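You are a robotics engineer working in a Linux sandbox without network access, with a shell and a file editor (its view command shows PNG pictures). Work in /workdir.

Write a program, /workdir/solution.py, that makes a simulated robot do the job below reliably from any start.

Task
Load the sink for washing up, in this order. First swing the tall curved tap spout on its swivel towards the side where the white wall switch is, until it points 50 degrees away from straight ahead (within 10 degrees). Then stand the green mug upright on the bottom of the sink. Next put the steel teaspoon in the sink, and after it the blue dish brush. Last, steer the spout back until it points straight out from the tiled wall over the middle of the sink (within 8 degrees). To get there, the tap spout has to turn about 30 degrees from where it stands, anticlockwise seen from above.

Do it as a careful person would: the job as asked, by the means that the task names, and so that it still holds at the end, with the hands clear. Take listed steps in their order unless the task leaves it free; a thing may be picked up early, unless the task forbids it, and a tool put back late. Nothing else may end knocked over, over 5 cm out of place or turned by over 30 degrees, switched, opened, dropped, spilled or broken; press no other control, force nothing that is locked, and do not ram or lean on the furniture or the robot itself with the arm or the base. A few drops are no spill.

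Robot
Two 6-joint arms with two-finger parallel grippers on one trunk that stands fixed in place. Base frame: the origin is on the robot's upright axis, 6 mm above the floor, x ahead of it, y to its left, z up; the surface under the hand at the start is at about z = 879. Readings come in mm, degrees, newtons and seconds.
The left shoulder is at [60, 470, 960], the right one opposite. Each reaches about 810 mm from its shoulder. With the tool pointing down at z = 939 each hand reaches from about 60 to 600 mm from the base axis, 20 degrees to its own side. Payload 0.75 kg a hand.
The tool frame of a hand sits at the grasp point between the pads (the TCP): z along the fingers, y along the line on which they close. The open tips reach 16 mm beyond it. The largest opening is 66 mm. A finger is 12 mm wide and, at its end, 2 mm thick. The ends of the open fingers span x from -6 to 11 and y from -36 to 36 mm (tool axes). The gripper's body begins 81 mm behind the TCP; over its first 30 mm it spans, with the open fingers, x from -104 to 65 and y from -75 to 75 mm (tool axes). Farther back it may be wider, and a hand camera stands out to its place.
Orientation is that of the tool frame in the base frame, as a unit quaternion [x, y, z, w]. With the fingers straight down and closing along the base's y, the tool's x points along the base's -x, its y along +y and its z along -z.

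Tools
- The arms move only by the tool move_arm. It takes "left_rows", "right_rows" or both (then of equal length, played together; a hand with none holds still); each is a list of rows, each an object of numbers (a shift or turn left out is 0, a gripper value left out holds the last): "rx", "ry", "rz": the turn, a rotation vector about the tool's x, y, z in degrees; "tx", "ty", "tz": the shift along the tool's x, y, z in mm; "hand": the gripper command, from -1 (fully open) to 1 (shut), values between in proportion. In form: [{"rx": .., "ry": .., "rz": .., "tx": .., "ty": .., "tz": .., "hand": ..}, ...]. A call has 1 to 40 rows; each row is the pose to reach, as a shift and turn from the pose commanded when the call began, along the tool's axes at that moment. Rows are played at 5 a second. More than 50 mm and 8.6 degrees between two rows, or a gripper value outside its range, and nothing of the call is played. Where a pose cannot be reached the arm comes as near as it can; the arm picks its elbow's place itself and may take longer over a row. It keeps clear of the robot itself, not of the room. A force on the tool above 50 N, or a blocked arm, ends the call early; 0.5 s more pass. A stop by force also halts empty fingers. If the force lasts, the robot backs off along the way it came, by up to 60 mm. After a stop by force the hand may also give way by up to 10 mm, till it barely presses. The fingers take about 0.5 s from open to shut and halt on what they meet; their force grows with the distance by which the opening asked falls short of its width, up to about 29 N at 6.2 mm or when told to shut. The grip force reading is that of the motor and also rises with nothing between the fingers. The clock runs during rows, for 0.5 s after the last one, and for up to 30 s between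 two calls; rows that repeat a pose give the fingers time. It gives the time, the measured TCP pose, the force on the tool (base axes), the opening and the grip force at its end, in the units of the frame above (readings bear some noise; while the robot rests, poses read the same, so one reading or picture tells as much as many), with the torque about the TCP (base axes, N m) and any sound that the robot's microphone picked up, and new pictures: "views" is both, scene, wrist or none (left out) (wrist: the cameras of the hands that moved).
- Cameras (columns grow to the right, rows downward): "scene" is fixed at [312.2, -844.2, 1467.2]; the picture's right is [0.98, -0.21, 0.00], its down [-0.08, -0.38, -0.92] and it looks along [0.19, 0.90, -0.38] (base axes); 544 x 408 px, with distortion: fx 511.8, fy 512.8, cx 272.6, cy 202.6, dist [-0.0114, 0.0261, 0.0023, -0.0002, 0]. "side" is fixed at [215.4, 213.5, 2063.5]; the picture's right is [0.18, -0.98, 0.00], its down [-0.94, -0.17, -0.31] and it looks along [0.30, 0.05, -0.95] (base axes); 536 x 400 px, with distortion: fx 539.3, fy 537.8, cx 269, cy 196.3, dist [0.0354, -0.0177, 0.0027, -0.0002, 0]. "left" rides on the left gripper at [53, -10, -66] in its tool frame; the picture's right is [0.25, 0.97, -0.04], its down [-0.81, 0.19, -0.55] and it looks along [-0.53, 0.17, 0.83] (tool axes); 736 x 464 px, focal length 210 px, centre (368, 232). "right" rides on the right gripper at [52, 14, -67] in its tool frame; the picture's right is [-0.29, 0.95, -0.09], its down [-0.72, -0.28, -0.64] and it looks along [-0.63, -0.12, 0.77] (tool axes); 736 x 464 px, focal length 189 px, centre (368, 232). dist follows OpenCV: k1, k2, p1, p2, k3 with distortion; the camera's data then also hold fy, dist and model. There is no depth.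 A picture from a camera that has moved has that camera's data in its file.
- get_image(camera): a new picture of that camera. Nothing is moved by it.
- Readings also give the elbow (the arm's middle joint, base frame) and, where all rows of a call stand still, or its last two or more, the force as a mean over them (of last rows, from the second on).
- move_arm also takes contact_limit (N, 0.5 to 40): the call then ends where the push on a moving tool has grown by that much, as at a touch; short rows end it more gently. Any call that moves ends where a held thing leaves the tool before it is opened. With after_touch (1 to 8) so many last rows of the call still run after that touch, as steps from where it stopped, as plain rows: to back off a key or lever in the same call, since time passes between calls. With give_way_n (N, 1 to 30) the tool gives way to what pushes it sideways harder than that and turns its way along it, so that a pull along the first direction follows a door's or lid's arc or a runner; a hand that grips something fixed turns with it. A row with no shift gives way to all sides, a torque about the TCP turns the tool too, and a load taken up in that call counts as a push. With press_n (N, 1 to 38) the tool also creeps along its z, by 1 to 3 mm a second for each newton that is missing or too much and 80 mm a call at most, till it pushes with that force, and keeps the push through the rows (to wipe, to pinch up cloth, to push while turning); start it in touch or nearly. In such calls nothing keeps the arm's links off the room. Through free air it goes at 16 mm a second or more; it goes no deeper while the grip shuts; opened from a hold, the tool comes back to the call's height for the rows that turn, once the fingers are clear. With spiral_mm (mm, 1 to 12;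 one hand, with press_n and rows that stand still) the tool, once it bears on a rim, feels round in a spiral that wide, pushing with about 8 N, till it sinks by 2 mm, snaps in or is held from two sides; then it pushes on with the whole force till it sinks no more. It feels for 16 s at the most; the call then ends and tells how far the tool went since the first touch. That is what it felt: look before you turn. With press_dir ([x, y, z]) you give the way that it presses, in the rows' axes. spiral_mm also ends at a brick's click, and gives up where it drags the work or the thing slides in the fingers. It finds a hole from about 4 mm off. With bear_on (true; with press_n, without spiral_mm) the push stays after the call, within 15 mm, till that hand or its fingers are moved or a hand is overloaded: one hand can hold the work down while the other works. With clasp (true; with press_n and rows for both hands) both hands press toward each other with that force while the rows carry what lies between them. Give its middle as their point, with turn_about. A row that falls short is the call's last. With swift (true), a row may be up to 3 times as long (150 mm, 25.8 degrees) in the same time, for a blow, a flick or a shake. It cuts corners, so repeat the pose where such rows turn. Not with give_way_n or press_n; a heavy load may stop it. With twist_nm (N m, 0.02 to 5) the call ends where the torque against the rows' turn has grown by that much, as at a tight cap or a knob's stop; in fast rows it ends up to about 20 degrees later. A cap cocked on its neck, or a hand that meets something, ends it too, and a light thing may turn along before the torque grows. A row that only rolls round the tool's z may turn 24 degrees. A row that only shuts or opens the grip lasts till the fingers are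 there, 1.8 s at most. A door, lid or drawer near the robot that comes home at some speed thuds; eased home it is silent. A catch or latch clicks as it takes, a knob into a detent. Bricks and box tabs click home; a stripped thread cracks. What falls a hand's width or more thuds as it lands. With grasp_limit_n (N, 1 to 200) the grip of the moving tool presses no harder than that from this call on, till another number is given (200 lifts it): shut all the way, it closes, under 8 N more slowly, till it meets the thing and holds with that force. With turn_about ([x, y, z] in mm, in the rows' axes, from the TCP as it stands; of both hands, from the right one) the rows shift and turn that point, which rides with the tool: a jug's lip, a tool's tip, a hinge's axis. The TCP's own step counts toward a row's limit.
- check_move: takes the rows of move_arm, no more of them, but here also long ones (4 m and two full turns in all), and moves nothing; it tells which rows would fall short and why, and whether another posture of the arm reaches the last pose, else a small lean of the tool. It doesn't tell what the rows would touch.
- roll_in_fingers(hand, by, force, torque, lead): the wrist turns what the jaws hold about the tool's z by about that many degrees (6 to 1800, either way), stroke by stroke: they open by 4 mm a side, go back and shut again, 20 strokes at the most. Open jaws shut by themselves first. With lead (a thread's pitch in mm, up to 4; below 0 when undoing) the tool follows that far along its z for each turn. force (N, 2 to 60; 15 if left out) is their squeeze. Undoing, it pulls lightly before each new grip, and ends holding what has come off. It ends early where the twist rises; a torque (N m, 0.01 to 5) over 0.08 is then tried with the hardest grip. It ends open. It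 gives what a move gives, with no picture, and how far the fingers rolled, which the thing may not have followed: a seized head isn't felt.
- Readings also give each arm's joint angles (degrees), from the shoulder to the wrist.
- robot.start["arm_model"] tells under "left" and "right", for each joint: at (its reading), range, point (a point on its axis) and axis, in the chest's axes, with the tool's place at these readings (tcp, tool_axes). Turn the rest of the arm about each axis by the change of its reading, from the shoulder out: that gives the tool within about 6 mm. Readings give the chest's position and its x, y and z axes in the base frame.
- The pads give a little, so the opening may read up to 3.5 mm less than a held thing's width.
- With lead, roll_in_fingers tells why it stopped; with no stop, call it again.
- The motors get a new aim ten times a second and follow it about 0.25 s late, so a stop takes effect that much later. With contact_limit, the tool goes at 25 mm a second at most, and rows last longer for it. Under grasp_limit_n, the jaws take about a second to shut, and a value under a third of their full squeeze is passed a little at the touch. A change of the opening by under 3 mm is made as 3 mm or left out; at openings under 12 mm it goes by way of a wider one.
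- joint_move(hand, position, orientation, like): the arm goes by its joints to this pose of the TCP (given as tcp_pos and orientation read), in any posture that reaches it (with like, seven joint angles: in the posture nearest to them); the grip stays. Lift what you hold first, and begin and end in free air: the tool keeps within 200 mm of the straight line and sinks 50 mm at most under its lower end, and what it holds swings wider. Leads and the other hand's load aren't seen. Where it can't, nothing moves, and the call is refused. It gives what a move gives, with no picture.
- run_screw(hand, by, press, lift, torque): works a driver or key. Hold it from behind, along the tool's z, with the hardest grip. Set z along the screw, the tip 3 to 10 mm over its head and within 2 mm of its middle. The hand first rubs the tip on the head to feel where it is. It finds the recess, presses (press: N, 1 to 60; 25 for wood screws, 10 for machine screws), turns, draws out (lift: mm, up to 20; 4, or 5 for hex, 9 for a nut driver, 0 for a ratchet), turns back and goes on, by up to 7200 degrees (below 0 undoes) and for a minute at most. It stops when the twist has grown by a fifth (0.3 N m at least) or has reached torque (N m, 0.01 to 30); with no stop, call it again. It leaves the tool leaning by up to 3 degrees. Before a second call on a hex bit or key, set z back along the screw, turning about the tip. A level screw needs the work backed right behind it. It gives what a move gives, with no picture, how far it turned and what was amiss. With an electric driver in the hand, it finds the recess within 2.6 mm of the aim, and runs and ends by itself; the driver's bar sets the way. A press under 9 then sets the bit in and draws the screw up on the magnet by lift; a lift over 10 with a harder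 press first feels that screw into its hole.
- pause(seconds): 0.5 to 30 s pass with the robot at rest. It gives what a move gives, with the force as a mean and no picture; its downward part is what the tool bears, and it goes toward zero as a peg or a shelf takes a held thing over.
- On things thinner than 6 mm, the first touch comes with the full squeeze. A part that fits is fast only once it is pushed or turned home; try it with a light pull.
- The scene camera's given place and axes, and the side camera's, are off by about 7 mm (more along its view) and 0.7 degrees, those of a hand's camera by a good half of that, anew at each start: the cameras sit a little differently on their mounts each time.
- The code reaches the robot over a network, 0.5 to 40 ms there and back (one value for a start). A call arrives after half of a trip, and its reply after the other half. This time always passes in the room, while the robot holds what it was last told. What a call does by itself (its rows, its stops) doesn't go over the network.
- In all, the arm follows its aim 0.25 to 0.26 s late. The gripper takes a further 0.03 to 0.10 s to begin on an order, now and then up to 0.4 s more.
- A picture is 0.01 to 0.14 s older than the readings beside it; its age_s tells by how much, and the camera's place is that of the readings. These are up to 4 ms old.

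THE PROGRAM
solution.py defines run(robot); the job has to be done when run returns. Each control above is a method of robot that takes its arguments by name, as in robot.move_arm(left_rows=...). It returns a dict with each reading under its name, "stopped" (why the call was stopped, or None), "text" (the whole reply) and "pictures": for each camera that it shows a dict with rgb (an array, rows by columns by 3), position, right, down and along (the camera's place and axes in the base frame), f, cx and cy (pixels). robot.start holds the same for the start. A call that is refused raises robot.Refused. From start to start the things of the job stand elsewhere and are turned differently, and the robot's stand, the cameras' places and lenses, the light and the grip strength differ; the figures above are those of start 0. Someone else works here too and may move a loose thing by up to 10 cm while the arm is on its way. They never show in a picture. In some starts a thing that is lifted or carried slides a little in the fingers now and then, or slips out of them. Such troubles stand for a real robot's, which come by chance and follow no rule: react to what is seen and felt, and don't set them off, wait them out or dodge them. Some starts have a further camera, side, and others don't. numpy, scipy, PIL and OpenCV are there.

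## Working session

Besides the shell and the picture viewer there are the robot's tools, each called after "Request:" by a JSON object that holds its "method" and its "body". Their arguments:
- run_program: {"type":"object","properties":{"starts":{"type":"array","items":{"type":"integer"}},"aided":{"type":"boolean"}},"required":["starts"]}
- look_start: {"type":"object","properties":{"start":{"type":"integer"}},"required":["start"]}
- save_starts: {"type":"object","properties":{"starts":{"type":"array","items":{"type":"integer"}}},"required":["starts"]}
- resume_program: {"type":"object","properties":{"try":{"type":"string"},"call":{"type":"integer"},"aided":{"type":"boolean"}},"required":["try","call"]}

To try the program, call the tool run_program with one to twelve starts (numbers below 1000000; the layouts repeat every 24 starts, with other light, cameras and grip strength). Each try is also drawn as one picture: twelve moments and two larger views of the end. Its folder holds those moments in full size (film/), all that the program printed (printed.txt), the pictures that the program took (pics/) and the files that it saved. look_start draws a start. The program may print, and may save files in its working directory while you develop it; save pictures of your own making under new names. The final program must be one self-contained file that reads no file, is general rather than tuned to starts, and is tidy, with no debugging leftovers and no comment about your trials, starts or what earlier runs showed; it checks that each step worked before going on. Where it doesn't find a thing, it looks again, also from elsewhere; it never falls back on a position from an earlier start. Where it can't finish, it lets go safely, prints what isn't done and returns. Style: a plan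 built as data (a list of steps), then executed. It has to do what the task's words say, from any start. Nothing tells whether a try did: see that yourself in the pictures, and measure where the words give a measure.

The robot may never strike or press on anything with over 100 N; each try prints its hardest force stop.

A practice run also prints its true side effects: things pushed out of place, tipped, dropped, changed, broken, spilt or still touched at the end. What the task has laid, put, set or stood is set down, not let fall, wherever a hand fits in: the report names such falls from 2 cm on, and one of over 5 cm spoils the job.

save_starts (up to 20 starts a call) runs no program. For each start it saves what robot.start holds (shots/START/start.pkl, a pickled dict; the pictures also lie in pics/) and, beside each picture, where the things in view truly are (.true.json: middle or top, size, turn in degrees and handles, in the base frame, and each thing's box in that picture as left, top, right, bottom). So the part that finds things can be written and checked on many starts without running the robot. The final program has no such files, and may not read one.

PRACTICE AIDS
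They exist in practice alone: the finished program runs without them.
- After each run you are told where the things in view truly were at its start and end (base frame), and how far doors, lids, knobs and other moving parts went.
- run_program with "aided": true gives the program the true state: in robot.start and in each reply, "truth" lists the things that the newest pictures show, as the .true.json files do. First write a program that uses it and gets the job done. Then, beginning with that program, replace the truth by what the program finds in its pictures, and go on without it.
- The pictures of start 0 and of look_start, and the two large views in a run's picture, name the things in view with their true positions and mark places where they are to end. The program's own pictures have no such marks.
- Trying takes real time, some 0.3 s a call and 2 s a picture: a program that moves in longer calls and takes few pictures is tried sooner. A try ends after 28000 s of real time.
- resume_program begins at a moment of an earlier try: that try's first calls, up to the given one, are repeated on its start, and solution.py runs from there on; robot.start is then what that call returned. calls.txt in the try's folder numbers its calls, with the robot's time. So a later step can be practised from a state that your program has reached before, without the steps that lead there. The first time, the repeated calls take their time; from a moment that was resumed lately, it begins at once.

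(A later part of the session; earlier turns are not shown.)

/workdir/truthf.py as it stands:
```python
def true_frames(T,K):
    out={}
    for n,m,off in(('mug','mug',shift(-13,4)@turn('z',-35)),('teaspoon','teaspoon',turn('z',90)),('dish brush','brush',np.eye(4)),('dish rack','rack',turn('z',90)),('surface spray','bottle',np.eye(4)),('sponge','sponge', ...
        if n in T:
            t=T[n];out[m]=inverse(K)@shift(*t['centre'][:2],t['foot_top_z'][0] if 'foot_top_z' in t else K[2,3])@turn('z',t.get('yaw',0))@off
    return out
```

```bash
cd /workdir && cat src/10_geometry.py src/20_kinematics.py src/60_arm.py
```

```text
# ---------------------------------------------------------------- geometry

def pose(rotation=np.eye(3), position=(0, 0, 0)):
    frame = np.eye(4)
    frame[:3, :3] = rotation
    frame[:3, 3] = position
    return frame


def shift(x=0.0, y=0.0, z=0.0):
    return pose(position=(x, y, z))


def turn(axis, degrees):
    c, s = math.cos(math.radians(degrees)), math.sin(math.radians(degrees))
    i, j = {"x": (1, 2), "y": (2, 0), "z": (0, 1)}[axis]
    frame = np.eye(4)
    frame[i, i] = frame[j, j] = c
    frame[j, i], frame[i, j] = s, -s
    return frame


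def inverse(frame):
    return pose(frame[:3, :3].T, -frame[:3, :3].T @ frame[:3, 3])


def apply(frame, points):
    return np.asarray(points, float) @ frame[:3, :3].T + frame[:3, 3]


def nudged(frame, step):
    """The frame shifted by step[:3] and turned about its own origin by step[3:]."""
    rotation = cv2.Rodrigues(np.radians(np.asarray(step[3:6], float)))[0]
    return pose(rotation @ frame[:3, :3], frame[:3, 3] + step[:3])


def step_between(first, second):
    """The step for which nudged(first, step) is second."""
    spin = Rotation.from_matrix(second[:3, :3] @ first[:3, :3].T).as_rotvec(degrees=True)
    return np.concatenate([second[:3, 3] - first[:3, 3], spin])


def unit(vectors):
    return vectors / np.maximum(norm(vectors, axis=-1, keepdims=True), 1e-9)


def heading(vector):
    return math.degrees(math.atan2(vector[1], vector[0]))


def wrapped(degrees):
    return (degrees + 180) % 360 - 180


def ring(radius, height, count):
    angles = np.arange(count) * 2 * np.pi / count
    return np.stack([radius * np.cos(angles), radius * np.sin(angles), np.full(count, float(height))], 1)


# ---------------------------------------------------------------- arm kinematics

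def turns(axis, degrees):
    """A stack of frames, one for each angle."""
    c, s = np.cos(np.radians(degrees)), np.sin(np.radians(degrees))
    i, j = {"x": (1, 2), "y": (2, 0), "z": (0, 1)}[axis]
    frames = np.tile(np.eye(4), np.shape(degrees) + (1, 1))
    frames[..., i, i] = frames[..., j, j] = c
    frames[..., j, i], frames[..., i, j] = s, -s
    return frames


def shifts(x=0.0, y=0.0, z=0.0):
    positions = np.stack(np.broadcast_arrays(x, y, z), -1)
    frames = np.tile(np.eye(4), positions.shape[:-1] + (1, 1))
    frames[..., :3, 3] = positions
    return frames


def elbow_in_base(hand, joints):
    return (shift(*SHOULDER[hand]) @ turns("z", joints[..., 0]) @ turns("y", joints[..., 1])
            @ shift(ELBOW_OFFSET, 0, UPPER_ARM) @ turns("y", joints[..., 2] - 90))


def tool_in_base(hand, joints):
    return (elbow_in_base(hand, joints) @ shift(FOREARM) @ turns("x", joints[..., 3])
            @ turns("y", joints[..., 4]) @ turns("x", joints[..., 5]) @ (shift(HAND_LENGTH) @ turn("y", 90)))


def joints_for(hand, tools):
    """Elbow-up joint angles for tool poses in the base frame, and the reach left in hand (mm)."""
    wrist = tools[..., :3, 3] - HAND_LENGTH * tools[..., :3, 2] - SHOULDER[hand]
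    upper, kink = math.hypot(UPPER_ARM, ELBOW_OFFSET), math.atan2(ELBOW_OFFSET, UPPER_ARM)
    span = norm(wrist, axis=-1)
    bend = np.arccos(np.clip((span ** 2 - upper ** 2 - FOREARM ** 2) / (2 * upper * FOREARM), -1, 1))
    slope = np.arctan2(norm(wrist[..., :2], axis=-1), wrist[..., 2])
    waist = np.degrees(np.arctan2(wrist[..., 1], wrist[..., 0]))
    shoulder = np.degrees(slope - np.arctan2(FOREARM * np.sin(bend), upper + FOREARM * np.cos(bend)) - kink)
    elbow = np.degrees(bend + kink)
    rest = turns("y", 90 - shoulder - elbow) @ turns("z", -waist) @ tools @ turn("y", -90)
    twist = np.degrees(np.arctan2(rest[..., 1, 0], -rest[..., 2, 0]))
    pitch = np.degrees(np.arccos(np.clip(rest[..., 0, 0], -1, 1)))
    roll = np.degrees(np.arctan2(rest[..., 0, 1], rest[..., 0, 2]))
    return np.stack([waist, shoulder, elbow, twist, pitch, roll], -1), upper + FOREARM - span


def box_points(xs, ys, zs, pitch=24.0):
    axes = [np.linspace(low, high, int(math.ceil((high - low) / pitch)) + 1) for low, high in (xs, ys, zs)]
    return np.stack(np.meshgrid(*axes), -1).reshape(-1, 3)


# The gripper in its tool frame: rail, motor and wrist, the two camera brackets; a finger's sections.
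GRIPPER_BOXES = (((-38, 38), (-75, 75), (-104, -81)), ((-30, 30), (-34, 34), (-224, -128)),
                 ((38, 66), (-32, 32), (-92, -60)), ((-112, -42), (-23, 23), (-138, -92)))
FINGER_BLADE = np.array([(x, y, z) for xs, ys, z in (((-5, 7), (0, 2), 16), ((-9, 13), (0, 11), -8),
                                                     ((-14, 19), (0, 22), -32)) for x in xs for y in ys], float)
FINGER_ROOT = np.array([(x, y, z) for x in (-17, 21) for y, z in
                        ((0, -33), (23, -30), (30, -36), (33, -46), (29, -58), (23, -76), (0, -76))], float)


def both_fingers(part, opening):
    return [(part + (0, opening / 2, 0)) * (1, side, 1) for side in (1, -1)]


# ---------------------------------------------------------------- moving an arm

GRIPPER_POINTS = np.vstack([box_points(*box) for box in GRIPPER_BOXES])
GRIPPER_CORNERS = np.vstack([box_points(*box, pitch=200) for box in GRIPPER_BOXES])
FOREARM_POINTS, FOREARM_RADIUS = np.linspace((0, 0, 0), (FOREARM, 0, 0), 9), 32.0
JOINT_FRICTION = np.array([0.2, 1.0, 0.45, 0.1, 0.26, 0.22])
MIN_CLEARANCE, MIN_REACH, PRESS_DEPTH = 11.0, 4.0, 7.0

Load = namedtuple("Load", "name grasp source")


def joint_sag(joints):
    """How far the arm's own weight bends the soft joints."""
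    level = math.cos(math.radians(joints[1] + joints[2] + joints[4] - 90))
    return np.array([0, 0.67 + 1.05 * math.sin(math.radians(joints[1] + 11)) + 0.24 * level, 0.37, 0, 0.35 * level, 0])


def finger_row(width):
    return {"hand": float(1 - 2 * width / WIDE_OPEN)}


def straight(first, last):
    step = step_between(first, last)
    count = int(max(norm(step[:3]) / 12, norm(step[3:]) / 3)) + 2
    return np.array([nudged(first, step * part) for part in np.linspace(0, 1, count)])


def by_joints(first, last):
    return np.linspace(first, last, int(np.abs(last - first).max() / 2) + 2)


class Arm:
    """Plans and plays the motions of one arm; paths are arrays of joint angles."""

    def __init__(self, hand, link, calibration, room):
        self.hand, self.link, self.calibration, self.room = hand, link, calibration, room
        self.aim = self.joints()
        self.commanded = tool_in_base(hand, self.aim)
        self.drag = np.zeros(6)
        self.trim = np.zeros(6)
        self.load = None
        self.way_back = None

    def joints(self):
        return self.link.joints(self.hand)

    def width(self):
        return self.link.reading[self.hand + "_gripper_width"]

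    def tool(self, joints=None):
        return self.calibration.tool(self.hand, self.joints() if joints is None else joints)

    def shoulder(self):
        return apply(inverse(self.calibration.kitchen()), SHOULDER[self.hand])

    def solve(self, tools):
        """Joint angles for tool poses, and the reach in hand: negative where a joint is past its end."""
        joints, reach = joints_for(self.hand, self.calibration.kitchen() @ tools)
        joints = joints - self.calibration.offsets(self.hand)
        allowed = np.all((joints > JOINT_LOW) & (joints < JOINT_HIGH), -1)
        return joints, np.where(allowed, reach, np.minimum(reach, -1))

    def clearance(self, joints, opening, skip=None, landing=False, body=GRIPPER_POINTS):
        """The least distance between arm and room, for each posture."""
        tools = self.tool(joints)
        fingers = np.vstack(both_fingers(FINGER_BLADE, opening) + both_fingers(FINGER_ROOT[3::7], opening))
        forearm = spread(self.calibration.elbow(self.hand, joints), FOREARM_POINTS)
        return np.minimum.reduce([self.room.distance(spread(tools, body), skip).min(-1),
                                  self.room.distance(spread(tools, fingers), skip, landing).min(-1) + 4,
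                                  self.room.distance(forearm, skip).min(-1) - FOREARM_RADIUS])

    def path_clearance(self, path):
        clear = self.clearance(path, self.width())
        if self.load:
            carried = spread(self.tool(path) @ inverse(self.load.grasp), shape_points(self.load.name))
            clear = np.minimum(clear, self.room.distance(carried).min(-1))
        return clear

    def within_reach(self, tools):
        """The poses, drawn towards the shoulder as far as the arm's length demands."""
        tools = np.array(tools)
        for _ in range(4):
            short = np.maximum(MIN_REACH - joints_for(self.hand, self.calibration.kitchen() @ tools)[1], 0)
            tools[..., :2, 3] += unit(self.shoulder()[:2] - tools[..., :2, 3]) * short[..., None]
        return tools

    def line(self, first, last):
        """The path along a straight line, or None where the joints do not allow it."""
        path, reach = self.solve(self.within_reach(straight(first, last)))
        return path if reach[1:].min() > 0 and np.abs(np.diff(path, axis=0)).max() < 30 else None

    def ways_out(self, joints):
        """Paths that leave a posture: towards rest, or upwards, plumb or at a slant, and then inwards."""
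        start = self.tool(joints)
        inward = self.shoulder()[:2] - start[:2, 3]
        heights = [z - start[2, 3] for z in (60, 105, 150, 195) if z > start[2, 3] + 10]
        drifts = [(0, 0)] + ([unit(inward) * 55, (-55, 0), (0, 50), (0, -50)] if start[2, 3] < 0 else [])
        ways = [joints[None], by_joints(joints, self.rest_posture())]
        for drift, height in [((0, 0), 0)] + list(itertools.product(drifts, heights)):
            top = self.within_reach(shift(*drift, height) @ start)
            rise = self.line(start, top)
            for pull in (0, 90, 200):
                if rise is not None and norm(inward) - pull > 200 and (pull < 100 or not any(drift)):
                    back = self.line(top, shift(*unit(inward) * pull) @ top)
                    if back is not None:
                        ways.append(np.vstack([rise, back]))
        return ways

    def path_cost(self, path, ends):
        """Length, plus prices on carrying over the floor and on passing closer than the route's ends demand."""
        places = self.tool(path)[:, :3, 3]
        clear = self.path_clearance(path)
        least, wanted = MIN_CLEARANCE + 4, 40.0
        for place, room_there in ends:
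            away = norm(places - place, axis=1)
            least = np.minimum(least, room_there - 5 + 0.05 * np.maximum(away - 170, 0))
            wanted = np.minimum(wanted, room_there + 0.5 * away)
        if np.any(clear < least):
            return np.inf
        over_floor = (places[1:, 0] < COUNTER_FRONT + 30) & (self.load is not None)
        return norm(np.diff(places, axis=0), axis=1) @ (1 + 3 * over_floor) + np.maximum(wanted - clear, 0).max() ** 2

    def route(self, goal):
        """The best clear path from the present posture to the goal posture."""
        ends = [(self.tool(end)[:3, 3], self.path_clearance(end[None])[0]) for end in (self.aim, goal)]
        outs, ins = ([(self.path_cost(way, ends), way) for way in self.ways_out(end)] for end in (self.aim, goal))
        pairs = [(out_cost + in_cost, norm(self.tool(out[-1])[:3, 3] - self.tool(back[-1])[:3, 3]), out, back)
                 for out_cost, out in outs for in_cost, back in ins]
        best, best_cost = None, np.inf
        for cost, gap, out, back in sorted(pairs, key=lambda pair: pair[0] + pair[1]):
            if cost + gap >= best_cost:
                break
            across = by_joints(out[-1], back[-1])
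            cost += self.path_cost(across, ends)
            if cost < best_cost:
                best, best_cost = np.vstack([out, across, back[::-1]]), cost
        if best is None:
            raise Setback(f"no clear way for the {self.hand} arm")
        return best

    def paced(self, path, pace):
        """The path resampled into rows of at most pace mm that start and end gently."""
        path = np.vstack([self.aim, path])
        tools = self.tool(path)
        steps = np.array([step_between(a, b) for a, b in zip(tools, tools[1:])])
        effort = np.maximum.reduce([norm(steps[:, :3], axis=1) / pace, norm(steps[:, 3:], axis=1) / 5.5,
                                    np.abs(np.diff(path, axis=0)).max(1) / 7])
        run_up = np.concatenate([[0], np.cumsum(effort + 1e-6)])
        count = int(math.ceil(run_up[-1])) + 2
        speed = np.minimum(np.minimum(np.arange(1, count + 1), np.arange(count, 0, -1)), 3)
        marks = np.cumsum(speed) / speed.sum() * run_up[-1]
        return np.stack([np.interp(marks, run_up, column) for column in path.T], 1)

    def play(self, path, pace=32.0):
        """Follows a path, leaning into the joints' friction and sag. A stop raises Setback."""
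        postures = self.paced(path, pace)
        for part in np.array_split(postures, math.ceil(len(postures) / 36)):
            commands = [self.commanded]
            for posture in part:
                self.drag = np.clip(self.drag + (posture - self.aim) / 0.15, -1, 1)
                self.aim = posture
                command = tool_in_base(self.hand, posture - joint_sag(posture) + JOINT_FRICTION * self.drag + self.trim)
                last, step = commands[-1], step_between(commands[-1], command)
                pieces = int(max(norm(step[:3]) / 48, norm(step[3:]) / 8)) + 1
                commands += [nudged(last, step * (piece + 1) / pieces) for piece in range(pieces)]
            for first in range(1, len(commands), 40):
                self.send(commands[first:first + 40])

    def move(self, rows, **options):
        stopped = self.link.call("move_arm", **{self.hand + "_rows": rows}, **options)["stopped"]
        if stopped:
            self.aim, self.trim = self.joints(), np.zeros(6)
            self.commanded = tool_in_base(self.hand, self.aim)
            raise Setback(f"the {self.hand} arm {stopped}")

    def send(self, commands):
        steps = [step_between(np.eye(4), inverse(self.commanded) @ command) for command in commands]
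        self.move([dict(zip(("tx", "ty", "tz", "rx", "ry", "rz"), step.tolist())) for step in steps])
        self.commanded = commands[-1]

    def go_to(self, posture):
        path, self.trim = self.route(posture), np.zeros(6)
        self.play(path, 24.0 if self.load else 34.0)

    def travel(self, tool):
        goal, reach = self.solve(tool)
        if reach <= 0:
            raise Setback(f"a pose is out of the {self.hand} arm's reach")
        self.go_to(goal)

    def slide(self, tool, pace=14.0):
        path = self.line(self.tool(self.aim), tool)
        if path is None:
            raise Setback(f"a straight move is out of the {self.hand} arm's reach")
        self.play(path, pace)

    def settle(self):
        """Trims the command until the hand, in free air, rests where it is meant to."""
        for _ in range(2):
            if norm(self.tool()[:3, 3] - self.tool(self.aim)[:3, 3]) < 5:
                return
            self.trim = np.clip(self.trim + self.aim - self.joints(), -2.5, 2.5)
            self.play(self.aim[None])

    def press(self, rows):
        """Plays rows under a light downward push. Gives how far the hand sank."""
        height = self.tool()[2, 3]
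        self.move(rows, press_n=4.5, press_dir=(-self.commanded[2, :3]).tolist())
        sunk = height - self.tool()[2, 3]
        self.aim, self.commanded = self.joints(), shift(z=-sunk) @ self.commanded
        return sunk

    def touch_down(self, limit):
        """Creeps down until the hand, or what it holds, bears on something."""
        lowest = self.tool()[2, 3] - limit
        self.press([{}] * 6)
        while self.press([{}] * 5) > 1.5:
            if self.tool()[2, 3] < lowest:
                raise Setback(f"the {self.hand} hand felt no surface under it")
        self.commanded = shift(z=-PRESS_DEPTH) @ self.commanded

    def open_to(self, width):
        self.move([finger_row(width), {}])

    def anchor(self):
        """States the commanded pose outright, since pressing and stops leave it only roughly known."""
        with contextlib.suppress(Setback):
            self.link.call("joint_move", hand=self.hand, position=self.commanded[:3, 3].tolist(),
                           orientation=Rotation.from_matrix(self.commanded[:3, :3]).as_quat().tolist(),
                           like=np.insert(self.aim * JOINT_SIGN[self.hand], 2, 0.0).tolist())

    def rise(self, height):
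        self.slide(shift(z=height) @ self.tool(self.aim), 9.0)
        self.anchor()

    def let_go(self):
        """Opens the fingers, and leaves by the way back (an opening and a shift) where one is noted."""
        way_back, self.way_back, self.load = self.way_back, None, None
        if way_back:
            opening, offset = way_back
            self.open_to(opening)
            self.slide(shift(*offset) @ self.tool(self.aim), 10.0)
            self.anchor()
        if self.width() < WIDE_OPEN - 3:
            self.open_to(WIDE_OPEN)

    def rest_posture(self):
        return joints_for(self.hand, shift(*SHOULDER[self.hand]) @ shift(215, 0, 130) @ turn("y", 180))[0]

    def park(self):
        rest = self.rest_posture()
        if np.abs(self.aim - rest).max() > 1:
            self.go_to(rest)
            self.anchor()
```

```bash
cd /workdir && cat src/70_planner.py src/90_dev.py build.sh
```

```text
# ---------------------------------------------------------------- choosing grasps and places

# The openings to take and to release a thing with, the widths that a proper hold reads between, and
# the heights over the grasp at which the hand halts on its way down to look once more.
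Handling = namedtuple("Handling", "opening release thinnest thickest halts")
HANDLING = {"mug": Handling(50.0, 30.0, 0.6, 12.0, (38, 0)), "teaspoon": Handling(40.0, 24.0, 1.0, 16.0, (16,)),
            "brush": Handling(50.0, 38.0, 6.0, 28.0, (32, 0))}
HOVER, RELAY_COST, DOWN = 65.0, 7.0, turn("y", 180)

# One way to move a thing: the arm, the tool's pose in the thing's frame before and after the fingers
# have squared the thing up, the frame it ends in, and whether it can be taken so where it now is.
Transfer = namedtuple("Transfer", "arm take grasp target cost direct")


def grasps_on(name, count=12000):
    """Tool poses in the thing's frame before and after closing, and how little each one is liked."""
    random = np.random.default_rng(0)
    along, roll, skew = random.triangular(-1, 0, 1, (3, count))
    lean = random.triangular(-20, 3, 36, count) if name == "mug" else random.triangular(-35, 10, 50, count)
    slant = np.abs(np.sin(np.radians(lean)))
    leaning = turns("z", 180.0 * random.integers(2, size=count)) @ DOWN @ turns("y", -lean)
    if name == "mug":
        on_rim = turns("z", random.uniform(48, 312, count)) @ shifts(MUG_RADIUS - MUG_WALL / 2, 0, MUG_HEIGHT - 14 + 12 * slant)
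        grasps = on_rim @ turn("z", 90) @ leaning @ shift(-2)
        return grasps, grasps, (lean / 9) ** 2
    leaning = leaning @ shift(-1, 0, -FINGER_TIP)
    if name == "brush":
        grasps = shifts(35 * along - 5, 0, 5 + 6 * slant) @ turns("x", 30 * roll) @ leaning
        return grasps, grasps, (lean / 30) ** 2 + along ** 2 + 6 * roll ** 2
    tips, leaning = shifts(10 * along - 4, 0, 6 * slant), turns("x", 9 * roll) @ leaning
    return (tips @ turns("z", 45 * skew * np.abs(skew) ** 0.5) @ leaning, tips @ leaning,
            (lean / 25) ** 2 + along ** 2 + 4 * roll ** 2 + 8 * np.abs(skew) ** 3)


def workable(arm, tools):
    """The indices of the poses that the arm can take, and also rise and sink a little from."""
    joints, reach = arm.solve(tools)
    able = np.flatnonzero((reach > MIN_REACH) & (np.abs(joints[:, 3]) < 60) & (np.abs(joints[:, 5]) < 158))
    for rise in (25, -10):
        able = able[arm.solve(shift(z=rise) @ tools[able])[1] > MIN_REACH - 1]
    return able


def pose_costs(arm, name, tools, opening, body=GRIPPER_POINTS):
    """How awkward it is to hold the thing with the tool in each pose; infinite where it cannot be done."""
    costs, able = np.full(len(tools), np.inf), workable(arm, tools)
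    if len(able):
        joints, reach = arm.solve(tools[able])
        clear = arm.clearance(joints, opening, name, True, body)
        cost = ((np.maximum(34 - clear, 0) / 12) ** 2 + (np.maximum(24 - reach, 0) / 18) ** 2
                + (joints[:, 3] / 30) ** 2 + (joints[:, 5] / 140) ** 2)
        costs[able] = np.where(clear > MIN_CLEARANCE, cost, np.inf)
    return costs


def pick_costs(arm, name, frames, grasps):
    return pose_costs(arm, name, frames @ grasps, HANDLING[name].opening)


def standing_costs(room, name, frames):
    """How cramped the thing would be in each frame."""
    clear = room.distance(spread(frames, shape_points(name)), name, True).min(-1)
    return np.where(clear > 14, (np.maximum(34 - clear, 0) / 14) ** 2, np.inf)


def best_of_each_cell(cells, costs):
    """The index of the cheapest possible member of each cell, cheapest first."""
    order = np.argsort(costs)
    best = order[np.sort(np.unique(cells[order], axis=0, return_index=True)[1])]
    return best[np.isfinite(costs[best])]


def holding(arms, name):
    return [arm for arm in arms if arm.load and arm.load.name == name]


def grasp_choices(arm, room, name):
    """What grasps_on gives, and how awkward each grasp is to take where the thing now is."""
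    if holding([arm], name):
        return arm.load.grasp[None], arm.load.grasp[None], np.zeros(1), np.zeros(1)
    takes, grasps, liking = grasps_on(name)
    picking = np.full(len(takes), np.inf)
    if name in room.frames:
        tools = room.frames[name] @ takes
        for batch in np.array_split(workable(arm, tools), 12):
            if np.isfinite(picking).sum() < 300:
                picking[batch] = pose_costs(arm, name, tools[batch], HANDLING[name].opening)
    kept = np.isfinite(picking) | (np.arange(len(takes)) < 1000)
    return takes[kept], grasps[kept], liking[kept], picking[kept]


def sink_transfers(arms, room, name, count=40000, keep=70):
    """Varied ways to put the thing on the sink's floor; those that are not direct need a relay first."""
    random = np.random.default_rng(1)
    transfers = []
    for arm in holding(arms, name) or arms:
        takes, grasps, liking, picking = grasp_choices(arm, room, name)
        direct = picking < RELAY_COST
        getting = liking + np.minimum(picking, RELAY_COST)
        odds = np.exp(-getting / 3)
        odds /= np.where(direct, odds[direct].sum(), odds[~direct].sum())
        which = random.choice(len(grasps), count, p=odds / odds.sum())
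        x, y = (random.uniform(25 - half, half - 25, count) for half in BOWL_FLOOR)
        targets = shifts(x, y, -BOWL_DEPTH) @ turns("z", random.uniform(0, 360, count))
        tools = targets @ grasps[which]
        rough = pose_costs(arm, name, tools, HANDLING[name].release, GRIPPER_CORNERS)
        able = np.flatnonzero(np.isfinite(rough))
        if not len(able):
            continue
        from_drain = norm(spread(targets[able], shape_points(name))[..., :2] - (DRAIN_X, 0), axis=-1).min(-1)
        on_drain = np.clip((DRAIN_RADIUS + 12 - from_drain) / 12, 0, 1) * (2 if name == "brush" else 30)
        base = getting[which[able]] + standing_costs(room, name, targets[able]) + on_drain
        cells = np.c_[targets[able, :2, 3] // 35, np.rint(targets[able, :2, 0] * (0.7 if name == "mug" else 1.2))]
        best = best_of_each_cell(cells, base + rough[able])
        best = best[np.unique((np.linspace(0, 1, keep) ** 2 * (len(best) - 1)).astype(int))] if len(best) > keep else best
        costs = base[best] + pose_costs(arm, name, tools[able[best]], HANDLING[name].release)
        overhead = arm.solve(arm.within_reach(shift(z=190) @ tools[able[best]]))[0]
        costs += (np.maximum(35 - arm.clearance(overhead, HANDLING[name].release, name), 0) / 22) ** 2
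        transfers += [Transfer(arm, takes[which[i]], grasps[which[i]], targets[i], cost, direct[which[i]])
                      for i, cost in zip(able[best], costs) if np.isfinite(cost)]
    return transfers


def crowding(name, transfers, later_name, later_transfers):
    """For each pair, how much the first thing would be in the way of setting down the later one."""
    fingers = np.vstack(both_fingers(FINGER_BLADE, HANDLING[later_name].release)
                        + both_fingers(FINGER_ROOT, HANDLING[later_name].release))
    points = np.array([np.vstack([apply(later.target @ later.grasp, np.vstack([GRIPPER_POINTS, fingers])),
                                  apply(later.target, shape_points(later_name))]) for later in later_transfers])
    clear = np.array([shape_distance(name, first.target, points).min(-1) for first in transfers])
    return np.where(clear > 16, (np.maximum(45 - clear, 0) / 14) ** 2, 40.0)


def ranked_sink_transfers(arms, room, name, later_names):
    """The ways into the sink, best first, counting the room that each leaves for the things that follow."""
    choices = [(each, sink_transfers(arms, room, each)) for each in [name, *later_names]]
    if not choices[0][1]:
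        return []
    choices = [choice for choice in choices if choice[1]]
    grid = np.ix_(*[range(len(transfers)) for _, transfers in choices])
    total = 0.0
    for i, (each, transfers) in enumerate(choices):
        total = total + np.array([transfer.cost for transfer in transfers])[grid[i]]
        for j in range(i + 1, len(choices)):
            total = total + crowding(each, transfers, *choices[j])[grid[i], grid[j]]
    return [choices[0][1][i] for i in np.argsort(total.reshape(len(total), -1).min(1))]


def counter_frames(room, name, count=6000):
    """Free places on the bare counter, clear of its front edge and of the sink's rim, with their costs."""
    random = np.random.default_rng(2)
    x = np.where(random.random(count) < 0.6, random.uniform(-275, -260, count), random.uniform(-270, 50, count))
    frames = shifts(x, random.uniform(-480, 480, count)) @ turns("z", random.uniform(0, 360, count))
    points = spread(frames, ring(MUG_RADIUS - 6, 0, 12) if name == "mug" else shape_points(name))
    off_rim = outline_distance(points, ((RIM_FRONT + RIM_BACK) / 2, 0), ((RIM_BACK - RIM_FRONT) / 2, RIM_SIDE), 15)
    margin = np.minimum(off_rim, points[..., 0] - COUNTER_FRONT).min(-1)
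    costs = standing_costs(room, name, frames) + (np.maximum(25 - margin, 0) / 15) ** 2
    free = (margin > 9) & np.isfinite(costs)
    return frames[free], costs[free]


def relays(arms, room, name, onward):
    """Moves to a place on the counter from which the onward transfer can take the thing, best first."""
    frames, costs = counter_frames(room, name)
    costs = costs + 2 * pick_costs(onward.arm, name, frames, onward.grasp)
    best = best_of_each_cell(np.c_[frames[:, :2, 3] // (60, 25), np.rint(frames[:, :2, 0] * 0.9)], costs)
    frames, costs = frames[best], costs[best]
    moves = []
    for arm in holding(arms, name) or arms:
        takes, grasps, liking, picking = grasp_choices(arm, room, name)
        for i in np.argsort(liking + picking)[:60]:
            if len(frames) and np.isfinite(picking[i]):
                total = costs + pose_costs(arm, name, frames @ grasps[i], HANDLING[name].release)
                cost = liking[i] + picking[i] + total.min()
                moves.append(Transfer(arm, takes[i], grasps[i], frames[total.argmin()], cost, True))
    return sorted((move for move in moves if np.isfinite(move.cost)), key=lambda move: move.cost)


def choose_transfer(arms, room, name, later_names):
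    """The next move of a thing: into the sink, or else to where a hand can take it on from."""
    for transfer in ranked_sink_transfers(arms, room, name, later_names)[:12]:
        moves = [transfer] if transfer.direct else relays(arms, room, name, transfer)
        if moves:
            return moves[0]
    raise Setback(f"no way was found to bring the {name} into the sink")


def viewpoints(arm, point, away, used, count=600):
    """Costs and tool poses for a steep, close view of the point that is unlike those used."""
    random = np.random.default_rng(3)
    lean, swing, roll, distance = random.uniform((0, -40, -100, 0.85 * away), (55, 40, 100, 560), (count, 4)).T
    facing = turns("z", heading(point - arm.shoulder()) + swing) @ turns("y", 180 - lean) @ turns("z", roll)
    tools = shift(*point) @ facing @ shifts(0.2 * distance - 50, 0, 68 - 0.98 * distance)
    joints, reach = arm.solve(tools)
    costs = (distance / away) ** 2 + (lean / 45) ** 2 + (roll / 200) ** 2
    for tool in used:
        costs += 3 * np.exp(-(norm(tools[:, :3, 3] - tool[:3, 3], axis=1) / 110) ** 2)
        costs += np.maximum(tools[:, :3, 0] @ tool[:3, 0], 0) ** 2
    able = (reach > 2 * MIN_REACH) & (tools[:, 2, 3] > 140)
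    if able.any():
        able[able] = arm.clearance(joints[able], WIDE_OPEN) > 40
    return zip(costs[able], tools[able])


def spout_arc(grip, first, last):
    """The tool poses that carry a grip on the spout from one angle to another."""
    return spout_frame(np.linspace(first, last, int(abs(last - first) / 2) + 2)) @ grip


def choose_spout_grip(arms, first, goal):
    """An arm, a grip on the spout's hanging end, and the angle to which that one grip can carry it."""
    options = []
    for arm, askew, dip in itertools.product(arms, range(-100, 101, 10), (0, 10, 20, 30)):
        grip = shift(-SPOUT_REACH, 0, SPOUT_MOUTH + 36) @ turn("z", askew) @ turn("y", 90 + dip) @ shift(z=8)
        for share, penalty in ((1.0, 0), (0.75, 7), (0.5, 8), (0.25, 12)):
            last = first + share * (goal - first)
            arc = spout_arc(grip, first, last)
            joints, reach = arm.solve(np.vstack([arc[[0, -1]] @ shift(z=-HOVER), arc]))
            if reach.min() > MIN_REACH and arm.clearance(joints, WIDE_OPEN, "spout").min() > 25:
                cost = ((askew / 40) ** 2 + (max(40 - reach.min(), 0) / 20) ** 2 + ((dip - 20) / 30) ** 2
                        + (np.abs(joints[:, 3]).max() / 80) ** 2 + (max(30 - joints[:, 4].min(), 0) / 12) ** 2)
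                options.append((cost + penalty, arm, grip, last))
    if not options:
        raise Setback("the spout is out of reach")
    return min(options, key=lambda option: option[0])[1:]




exec(open('/workdir/truthf.py').read())
np.set_printoptions(precision=1,suppress=True,linewidth=200)
import time as _time, pickle as _pickle
LOG=open('dbg.txt','w'); D={'T':{}, 'calls':[]}
def _truth():
    rec=D['rec'];T=D['T']
    if not rec.truth: return {}
    T.update({t['name']:t for t in rec.truth if not(t['name']=='mug' and t['centre'][2]>1350)})
    if 'tap spout' not in T or 'sink bowl inside' not in T: return {}
    s=np.array(T['sink bowl inside']['top']);p=np.array(T['tap spout']['pivot'])
    F=true_frames(T,shift(*(s+[0,0,170]))@turn('z',heading(p-s)));F['spout']=spout_frame(T['tap spout']['now']);return F
def say(*a):
    rec=D['rec'];t=[r['t'] for n,k,r in rec.log if 't' in r][-1]
    print(f"{len(rec.log)-1} t{t:.0f}",*a,file=LOG,flush=True)
def _fmt(F): return f"({F[0,3]:.0f},{F[1,3]:.0f},{F[2,3]:.0f}|{heading(F[:3,0]):.0f})"
_recognise=recognise
def recognise(room,name,views,spots,radius,*a):
    t0=_time.time();before=dict(room.frames);frame,ev=_recognise(room,name,views,spots,radius,*a);F=_truth()
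    D['calls'].append(dict(name=name,views=[(v.index,v.frame) for v in views],spots=list(spots),radius=radius,frames=before,F=F,T=dict(D['T']),out=(frame,ev)))
    say('see',name,[f"{v.camera[0]}{v.index}:{norm(v.frame[:3,3]-frame[:3,3]):.0f}" for v in views],_fmt(frame),f'ev {ev:.1f}','err',step_between(F[name],frame)[[0,1,2,5]] if name in F else '?',f'{_time.time()-t0:.1f}s')
    return frame,ev
_recognise_spout=recognise_spout
def recognise_spout(view):
    a,e=_recognise_spout(view);F=_truth();say('see spout',f'{a:.1f} ev {e:.2f} true',D['T'].get('tap spout',{}).get('now'));return a,e
_snap=Lookout.snap
def snap(self,camera):
    v=_snap(self,camera);v.index=len(D['rec'].log)-1;return v
Lookout.snap=snap
_choose=choose_transfer
def choose_transfer(arms,room,name,later):
    t0=_time.time();t=_choose(arms,room,name,later);tool=t.target@t.grasp
    say('plan',name,t.arm.hand,_fmt(t.target),f'lean {math.degrees(math.acos(-tool[2,2])):.0f} cost {t.cost:.1f} {_time.time()-t0:.1f}s');return t
def _wrap(cls,m):
    f=getattr(cls,m)
    def g(self,*a,**k):
        r=f(self,*a,**k);say(m,self.hand,*[x for x in a if np.isscalar(x)],'tcp',self.tool()[:3,3],'err',step_between(self.tool(self.aim),self.tool())[:3],'w',self.width());return r
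    setattr(cls,m,g)
for _m in('open_to','touch_down','rise'):_wrap(Arm,_m)
_run = run
class _Rec:
    def __init__(s, robot):
        s.r, s.start, s.Refused, s.log = robot, robot.start, robot.Refused, [('start', {}, robot.start)]
        s.truth = robot.start.get('truth')
    def __getattr__(s, n):
        def f(**k):
            r = getattr(s.r, n)(**k); s.log.append((n, k, r)); s.truth = r.get('truth') or s.truth; _truth()
            for line in r['text'].split('\n'):
                if n!='get_image' and not line.startswith(('t:','left','right','chest')): print('   >>', len(s.log)-1, line[:160]); say('>>',line[:200])
            return r
        return f
def run(robot):
    rec = D['rec'] = _Rec(robot); _truth()
    try: _run(rec)
    finally: _pickle.dump(rec.log, open('log.pkl', 'wb')); _pickle.dump(D['calls'], open('calls.pkl', 'wb'))
#!/bin/bash
if [ "$1" = final ]; then cat src/[0-8]*.py > solution.py; else cat src/*.py > solution.py; fi
python3 -c "import ast;ast.parse(open('solution.py').read())" && wc -l solution.py
```

```bash
cd /workdir && cat redo.py vis.py summ.py slides.py; ls runs | tr '\n' ' '; df -h /workdir | tail -1
```

```text
"""redo.py pattern name kind(survey|find|glance): reruns the logged recognise calls with src; prints true / false evidence"""
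from vis import *
import fake
pat,name,kind=sys.argv[1:4];R=[]
_rf=resting_frames
for run in sorted(glob.glob(f'runs/{pat}/log.pkl')):
    log,calls,view=loadrun(run[5:-8])
    for c in calls:
        k='glance' if c['radius']==120 else 'survey' if c['radius']==240 else 'find%d'%len(c['views'])
        if c['name']!=name or k!=kind or name not in c['F']:continue
        room=Room();room.frames=c['frames'];V=[view(*x) for x in c['views']];F=c['F'][name]
        fake.resting_frames=_rf;f,e=recognise(room,name,V,c['spots'],c['radius'])
        def resting_frames(*a):
            G=_rf(*a);return G[norm(G[:,:2,3]-F[:2,3],axis=1)>(100 if kind=='glance' else 150)]
        fake.resting_frames=resting_frames
        try:g,e2=recognise(room,name,V,c['spots'],c['radius'])
        except Exception:g,e2=f,-9
        d=step_between(F,f);R.append((int(run[14:-8]),c['views'][-1][0],norm(d[:3]),d[5],e,e2,*g[:3,3]))
R=np.array(R);print(name,kind,len(R),'err',np.percentile(R[:,2],[50,90,100]),'true',np.percentile(R[:,4],[0,10,50]),'false',np.percentile(R[:,5],[50,90,100]))
print(R[np.argsort(R[:,4]-R[:,5])[:3]])
from fake import *
def loadrun(run):
    log=pickle.load(open(f'runs/{run}/log.pkl','rb'));calls=pickle.load(open(f'runs/{run}/calls.pkl','rb'))
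    def view(i,frame):
        rd=[r for n,k,r in log[:i] if n!='get_image'][-1];(c,p),=log[i][2]['pictures'].items()
        v=View(c,p,Lk(rd));v.frame=frame;v.rgb=p['rgb'];v.index=i;return v
    return log,calls,view
def draw(v,name,frames,scale=2):
    im=cv2.resize(np.ascontiguousarray(v.rgb[...,::-1]),None,fx=scale,fy=scale,interpolation=cv2.INTER_CUBIC)
    for F,col in zip(frames,((0,255,0),(255,0,255))):
        eye=apply(inverse(F),v.frame[:3,3])
        for w,r in LOOKS[name].parts:
            n=unit(np.cross(r[:,3:6],r[:,:3]-eye));P=apply(F,r[:,:3]+n*r[:,6:]);px=v.project(P)[0]
            for p,s in zip(px,v.sees(P,px)):cv2.circle(im,tuple((p*scale+.5).astype(int)),1,col if s else (0,0,255),-1)
    return im
if __name__=='__main__':
    ims=[];lab=[]
    for a in sys.argv[1:]:
        run,i,name=a.split(':');log,calls,view=loadrun(run)
        c=[c for c in calls if c['name']==name and int(i) in dict(c['views'])][0];v=view(int(i),dict(c['views'])[int(i)])
        ims.append(draw(v,name,[c['F'][name],c['out'][0]])[:720,236:1236]);lab.append(a)
    mont(ims,'v/m.jpg',min(3,len(ims)) if len(ims)!=4 else 2,w=min(1800,900*len(ims)) if len(ims)!=4 else 1500,labels=lab)
import sys,re,glob
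import numpy as np
for d in sorted(glob.glob(f'runs/{sys.argv[1]}/dbg.txt')):
    print('==',d[5:-8]);L=open(d).read().split('\n')
    for l in L:
        m=re.match(r"(\d+) t\d+ see (\w+) (\[.*?\]) (\S+) ev (\S+) err \[(.*?)\]",l)
        if m:
            i,n,v,p,ev,e=m.groups();e=np.array(e.split(),float);ev=float(ev);k=v.count(':')
            bad=np.hypot(*e[:2])>(8 if n in('mug','teaspoon','brush') else 25) or (n in('mug','teaspoon','brush') and abs(e[3])>14)
            if bad or ev<(1.5 if k==1 else 3 if k>3 else 4.5):print('  ',i,n,v if k<4 else 'survey',p,'ev',ev,'err',e.round().astype(int))
        elif '>>' in l:print('  ',l[:110])
        elif 'see spout' in l:
            w=l.split()
            if float(w[6])<0.35 or abs(float(w[4])-float(w[8]))>1.5:print('  ',l)
        elif ' plan ' in l and float(l.split()[-2])>4:print('  ',l)
        elif ' rise ' in l:
            w=float(l.split()[-1])
            if not(3<w<8.5 or 19<w<24):print('  ',l)
import sys,re,glob
import numpy as np
for d in sorted(glob.glob(f'runs/{sys.argv[1]}/dbg.txt')):
    o=d[5:-8]+': ';name=None;z0=None
    for l in open(d):
        w=l.split()
        if w[2]=='plan':name=w[3];z0=None;lean=w[7]
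        m=re.search(r'tcp \[(.*?)\]',l)
        if '>>' in l and 'left the' in l:o+=f'{name[0]}LOST '
        if m and name:
            z=float(m.group(1).split()[2]);wd=float(w[-1])
            if z<-60:z+=170
            if z0 is None and (w[2]=='open_to' and w[4]=='0' or w[2]=='touch_down'):z0,w0=z,wd
            elif w[2]=='rise':w0=wd
            elif w[2]=='touch_down':o+=f'{name[0]}{z-z0:+.0f}({w0:.0f}>{wd:.0f}) ';name=None
    print(o)
003_start0 004_start0 004_start19 004_start2 004_start7 005_start2 006_start1 006_start12 006_start14 006_start21 006_start3 006_start5 007_start14 008_start12 009_start12 010_start28 010_start29 010_start33 010_start35 010_start38 010_start40 010_start44 010_start46 011_start44 012_start48 012_start49 013_start50 014_start51 014_start52 014_start53 014_start54 014_start55 014_start56 014_start57 014_start58 014_start59 014_start60 014_start61 014_start62 015_start51 015_start56 015_start60 015_start63 015_start64 015_start65 015_start66 015_start67 015_start68 015_start69 015_start70 015_start71 /dev/vda        252G  5.6G   76G   7% /
```

```bash
cd /workdir && cat fake.py mont.py truthf.py; for r in 51 66 69; do echo == $r; grep -n "see teaspoon" runs/015_start$r/dbg.txt | head -20; done
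```

```text
from dev import *
import time,sys
for f in sorted(glob.glob('src/[0-7]*.py')):exec(open(f).read())
exec(open('truthf.py').read())
class Cal:
    def __init__(s,K):s.K=K
    def kitchen(s):return s.K
    def offsets(s,h):return np.zeros(6)
    def tool(s,h,q):return inverse(s.K)@tool_in_base(h,q)
    def elbow(s,h,q):return inverse(s.K)@elbow_in_base(h,q)
class Lk:
    def __init__(s,r):s.reading=r
    def joints(s,h):return np.delete(s.reading[h+'_joint angles'],2)*JOINT_SIGN[h]
def data(pat='*'):
    for f in sorted(glob.glob(f'data/{pat}.pkl')):
        for o in pickle.load(open(f,'rb')): yield o
def mkview(o):
    v=View(o['cam'],o['pic'],Lk(o['reading']));v.frame=o['frame'];v.quality=o['quality'];return v
def held(o,n):
    return [h for h in HANDS if o['reading'][h+'_grasp_force']>8 and o['reading'][h+'_gripper_width']>0.5 and norm(np.subtract(o['reading'][h+'_tcp_pos'],o['T'][{'brush':'dish brush'}.get(n,n)]['centre']))<90]
def crop(o,v,F,hx,hy,z,res):
    x,y=np.meshgrid(np.arange(-hx,hx,res),np.arange(hy,-hy,-res));P=apply(F,np.stack([x,y,x*0+z],-1));px=v.project(P)[0]
    return sampled(np.ascontiguousarray(o['pic']['rgb'][...,::-1]),px),v.sees(P,px)
def lookat(o,v,F,c,half,n=240,up=None):
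    eye=v.frame[:3,3];C=apply(F,c);z=unit(C-eye);x=unit(np.cross(z,[0,0,1.]));y=np.cross(z,x)
    if up is not None:y=unit(np.cross(z,F[:3,0]));x=np.cross(y,z)
    a,b=np.meshgrid(np.linspace(-half[0],half[0],n),np.linspace(-half[1],half[1],int(n*half[1]/half[0])))
    P=C+a[...,None]*x+b[...,None]*y;px=v.project(P)[0]
    def to(Q):
        d=Q-eye;Q=eye+d*(norm(C-eye)/(d@z))[...,None]-C
        return np.stack([(Q@x+half[0])/half[0]*n/2,(Q@y+half[1])/half[0]*n/2],-1)
    return sampled(np.ascontiguousarray(o['pic']['rgb'][...,::-1]),px).copy(),sampled(v.unhidden,px,0)>0,to
import sys,cv2,numpy as np
def mont(files,out,cols=3,w=None,labels=None):
    ims=[cv2.imread(f) if isinstance(f,str) else f for f in files]
    H=max(i.shape[0] for i in ims);W=max(i.shape[1] for i in ims)
    rows=(len(ims)+cols-1)//cols
    M=np.zeros((rows*H,cols*W,3),np.uint8)
    for k,i in enumerate(ims):
        r,c=divmod(k,cols);M[r*H:r*H+i.shape[0],c*W:c*W+i.shape[1]]=i
        if labels: cv2.putText(M,str(labels[k]),(c*W+5,r*H+22),0,0.7,(0,255,255),2)
    if w: M=cv2.resize(M,None,fx=w/M.shape[1],fy=w/M.shape[1],interpolation=cv2.INTER_AREA)
    cv2.imwrite(out,M)
if __name__=='__main__':
    cam=sys.argv[1];ss=sys.argv[3:]
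    mont([f'shots/{s}/pics/000_{cam}.png' for s in ss],'v/m.jpg',int(sys.argv[2]),labels=ss)
def true_frames(T,K):
    out={}
    for n,m,off in(('mug','mug',shift(-13,4)@turn('z',-35)),('teaspoon','teaspoon',turn('z',90)),('dish brush','brush',np.eye(4)),('dish rack','rack',turn('z',90)),('surface spray','bottle',np.eye(4)),('sponge','sponge',np.eye(4))):
        if n in T:
            t=T[n];out[m]=inverse(K)@shift(*t['centre'][:2],t['foot_top_z'][0] if 'foot_top_z' in t else K[2,3])@turn('z',t.get('yaw',0))@off
    return out
== 51
7:21 t50 see teaspoon ['r8:1327', 'r10:1478', 'l14:677', 'l17:566', 'l19:741'] (303,677,0|-84) ev 3.5 err [277.5 320.2   0.   21.7] 3.8s
26:55 t136 see teaspoon ['l55:352'] (285,504,0|92) ev 3.2 err [ 260.3  147.4    0.  -162.2] 0.3s
27:57 t141 see teaspoon ['l55:359', 'l57:352'] (294,536,0|-96) ev 3.1 err [268.5 179.2   0.   10.4] 1.6s
28:59 t150 see teaspoon ['l55:363', 'l57:337', 'l59:304'] (298,504,0|88) ev 4.3 err [ 272.5  147.4    0.  -165.6] 1.0s
30:61 t157 see teaspoon ['l61:290'] (288,498,0|92) ev 2.0 err [ 262.5  141.8    0.  -162.2] 0.4s
31:63 t162 see teaspoon ['l61:290', 'l63:358'] (289,489,0|91) ev 2.4 err [ 264.1  132.4    0.  -162.8] 0.7s
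32:65 t167 see teaspoon ['l61:290', 'l63:367', 'l65:425'] (288,502,0|92) ev 3.6 err [ 262.9  145.1    0.  -161.7] 1.4s
33:67 t173 see teaspoon ['l67:450'] (251,548,0|98) ev 1.6 err [ 225.5  191.5    0.  -156.1] 0.4s
34:69 t180 see teaspoon ['l67:532', 'l69:494'] (293,402,0|95) ev 3.9 err [ 267.6   45.1    0.  -158.9] 1.3s
35:71 t186 see teaspoon ['l67:531', 'l69:494', 'l71:476'] (292,403,0|96) ev 4.9 err [ 266.9   46.8    0.  -157.7] 2.2s
37:73 t197 see teaspoon ['l73:334'] (298,563,0|-82) ev 2.1 err [272.5 206.7   0.   24.5] 0.3s
38:75 t203 see teaspoon ['l73:310', 'l75:381'] (290,507,0|-91) ev 3.9 err [265.  149.9   0.   14.9] 1.9s
39:77 t208 see teaspoon ['l73:304', 'l75:388', 'l77:359'] (293,415,0|95) ev 3.3 err [ 268.1   58.2    0.  -158.9] 1.3s
40:80 t218 see teaspoon ['l80:275'] (24,356,0|-105) ev 4.0 err [-1.5 -0.9  0.   0.9] 0.5s
41:82 t224 see teaspoon ['l80:276', 'l82:335'] (24,355,0|-105) ev 7.0 err [-1.1 -1.6  0.   1.4] 0.9s
43:84 t231 see teaspoon ['l84:168'] (23,357,0|-105) ev 4.5 err [-2.3 -0.1  0.   0.9] 0.3s
45:87 t234 see teaspoon ['l87:116'] (24,355,0|-106) ev 3.6 err [-1.4 -1.2  0.   0.3] 0.3s
51:101 t261 see teaspoon ['l101:152'] (29,88,-170|144) ev 3.4 err [-0.6 -0.7  0.   0.1] 0.3s
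== 66
7:22 t53 see teaspoon ['r8:435', 'r10:606', 'l14:822', 'l16:515', 'l19:1025'] (-9,-265,0|175) ev 4.0 err [ -98.1 -720.9    0.  -159.1] 4.0s
25:56 t134 see teaspoon ['l56:397'] (35,-437,0|-23) ev 2.5 err [ -54.2 -892.6    0.     2.9] 0.8s
26:60 t146 see teaspoon ['l56:501', 'r60:245'] (12,-561,0|-175) ev 3.5 err [  -77.7 -1016.5     0.   -149. ] 1.8s
27:62 t152 see teaspoon ['l56:501', 'r60:246', 'r62:281'] (15,-561,0|-174) ev 2.7 err [  -74.9 -1016.8     0.   -147.9] 1.6s
28:64 t160 see teaspoon ['r64:328'] (-11,-264,0|177) ev 1.7 err [-100.5 -719.9    0.  -157.4] 0.5s
29:68 t174 see teaspoon ['r64:423', 'l68:665'] (107,-569,0|-177) ev 3.3 err [   17.8 -1024.8     0.   -151.3] 1.0s
30:72 t189 see teaspoon ['r64:374', 'l68:647', 'r72:292'] (3,-564,0|1) ev 3.1 err [  -86.  -1019.8     0.     26.5] 2.0s
31:74 t196 see teaspoon ['r74:331'] (-34,-393,0|168) ev 1.7 err [-123.9 -849.5    0.  -165.9] 1.1s
32:78 t206 see teaspoon ['r74:331', 'l78:415'] (-34,-393,0|166) ev 2.9 err [-123.9 -849.5    0.  -168.1] 0.9s
33:82 t216 see teaspoon ['r74:331', 'l78:415', 'r82:369'] (-34,-393,0|166) ev 3.2 err [-123.2 -849.1    0.  -168.1] 1.9s
34:86 t229 see teaspoon ['l86:430'] (-79,-232,0|0) ev 2.9 err [-168.3 -687.6    0.    25.9] 0.4s
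35:88 t235 see teaspoon ['l86:467', 'l88:327'] (-146,-250,0|-179) ev 4.0 err [-235.5 -706.5    0.  -153.5] 0.9s
36:92 t248 see teaspoon ['l86:470', 'l88:326', 'r92:473'] (-150,-252,0|-179) ev 4.3 err [-239.4 -708.2    0.  -153.5] 1.5s
38:96 t264 see teaspoon ['l96:204'] (-72,-262,0|-179) ev 1.3 err [-161.6 -718.2    0.  -153.5] 0.3s
39:98 t267 see teaspoon ['l98:232'] (-132,-254,0|179) ev 1.8 err [-221.  -710.4    0.  -154.6] 0.4s
40:102 t278 see teaspoon ['l98:334', 'r102:325'] (-36,-399,0|161) ev 2.2 err [-125.3 -855.5    0.  -172.6] 1.3s
41:104 t284 see teaspoon ['r104:295'] (67,-532,0|-177) ev 1.8 err [ -22.1 -988.1    0.  -151.3] 0.5s
42:106 t293 see teaspoon ['r104:286', 'r106:462'] (33,-267,0|178) ev 2.1 err [ -56.7 -723.2    0.  -155.8] 0.9s
43:110 t309 see teaspoon ['l110:215'] (-318,-208,0|-105) ev 0.9 err [-407.1 -663.7    0.   -79.3] 0.4s
44:112 t317 see teaspoon ['l112:457'] (-80,-215,-170|-179) ev 1.2 err [-169.5 -670.5 -170.  -153.5] 0.4s
== 69
7:22 t45 see teaspoon ['r8:1193', 'r10:1447', 'l14:639', 'l16:516', 'l18:669'] (300,621,0|83) ev 4.3 err [346.8 304.4   0.  -29.7] 8.2s
25:58 t130 see teaspoon ['l58:272'] (298,628,0|86) ev 1.5 err [344.9 311.5   0.  -26.4] 0.4s
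26:60 t136 see teaspoon ['l58:267', 'l60:355'] (295,582,0|-98) ev 2.1 err [341.4 265.5   0.  149.1] 0.7s
27:63 t146 see teaspoon ['l63:377'] (96,444,0|180) ev 1.2 err [142.  128.1   0.   67.6] 0.6s
28:66 t158 see teaspoon ['l63:464', 'l66:237'] (-47,317,0|112) ev 2.2 err [-1.   0.6  0.  -0.5] 1.6s
29:68 t164 see teaspoon ['l68:316'] (-46,318,0|113) ev 3.6 err [0.9 2.2 0.  0.6] 0.9s
30:73 t178 see teaspoon ['l68:317', 'r73:326'] (-45,318,0|114) ev 6.2 err [1.9 1.4 0.  1.2] 1.6s
32:78 t195 see teaspoon ['l78:154'] (-44,317,0|112) ev 3.1 err [2.7 0.5 0.  0.1] 0.5s
34:81 t198 see teaspoon ['l81:144'] (14,388,0|104) ev 2.4 err [ 1.5  1.9  0.  -0.9] 0.7s
37:87 t205 see teaspoon ['l87:246'] (15,386,0|104) ev 5.2 err [ 2.4  0.6  0.  -0.4] 1.2s
38:89 t212 see teaspoon ['l87:246', 'l89:362'] (14,387,0|104) ev 8.9 err [ 1.7  1.   0.  -0.9] 0.9s
40:91 t220 see teaspoon ['l91:159'] (14,388,0|105) ev 3.4 err [1.2 2.5 0.  0.2] 0.3s
42:94 t223 see teaspoon ['l94:116'] (14,387,0|105) ev 2.9 err [0.9 1.6 0.  0.2] 1.1s
48:111 t257 see teaspoon ['l111:239'] (-266,162,0|-96) ev 3.5 err [-0.5 -2.8  0.  -0.1] 0.4s
49:115 t269 see teaspoon ['l111:239', 'r115:372'] (-266,163,0|-96) ev 6.9 err [-0.4 -1.4  0.  -0.1] 0.8s
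51:117 t274 see teaspoon ['r117:154'] (-264,162,0|-96) ev 3.4 err [ 1.4 -3.4  0.  -0.1] 0.3s
53:120 t277 see teaspoon ['r120:108'] (-264,163,0|-95) ev 2.4 err [ 1.5 -2.3  0.   0.5] 0.3s
59:135 t305 see teaspoon ['r135:137'] (-51,2,-170|-130) ev 2.3 err [ 0.9 -3.4  0.  -0.4] 0.3s
```

```bash
cd /workdir && python3 vis.py 015_start51:14:teaspoon 015_start51:17:teaspoon 015_start66:14:teaspoon 015_start66:16:teaspoon 015_start69:14:teaspoon 015_start69:16:teaspoon
```

```text
(no output)
```

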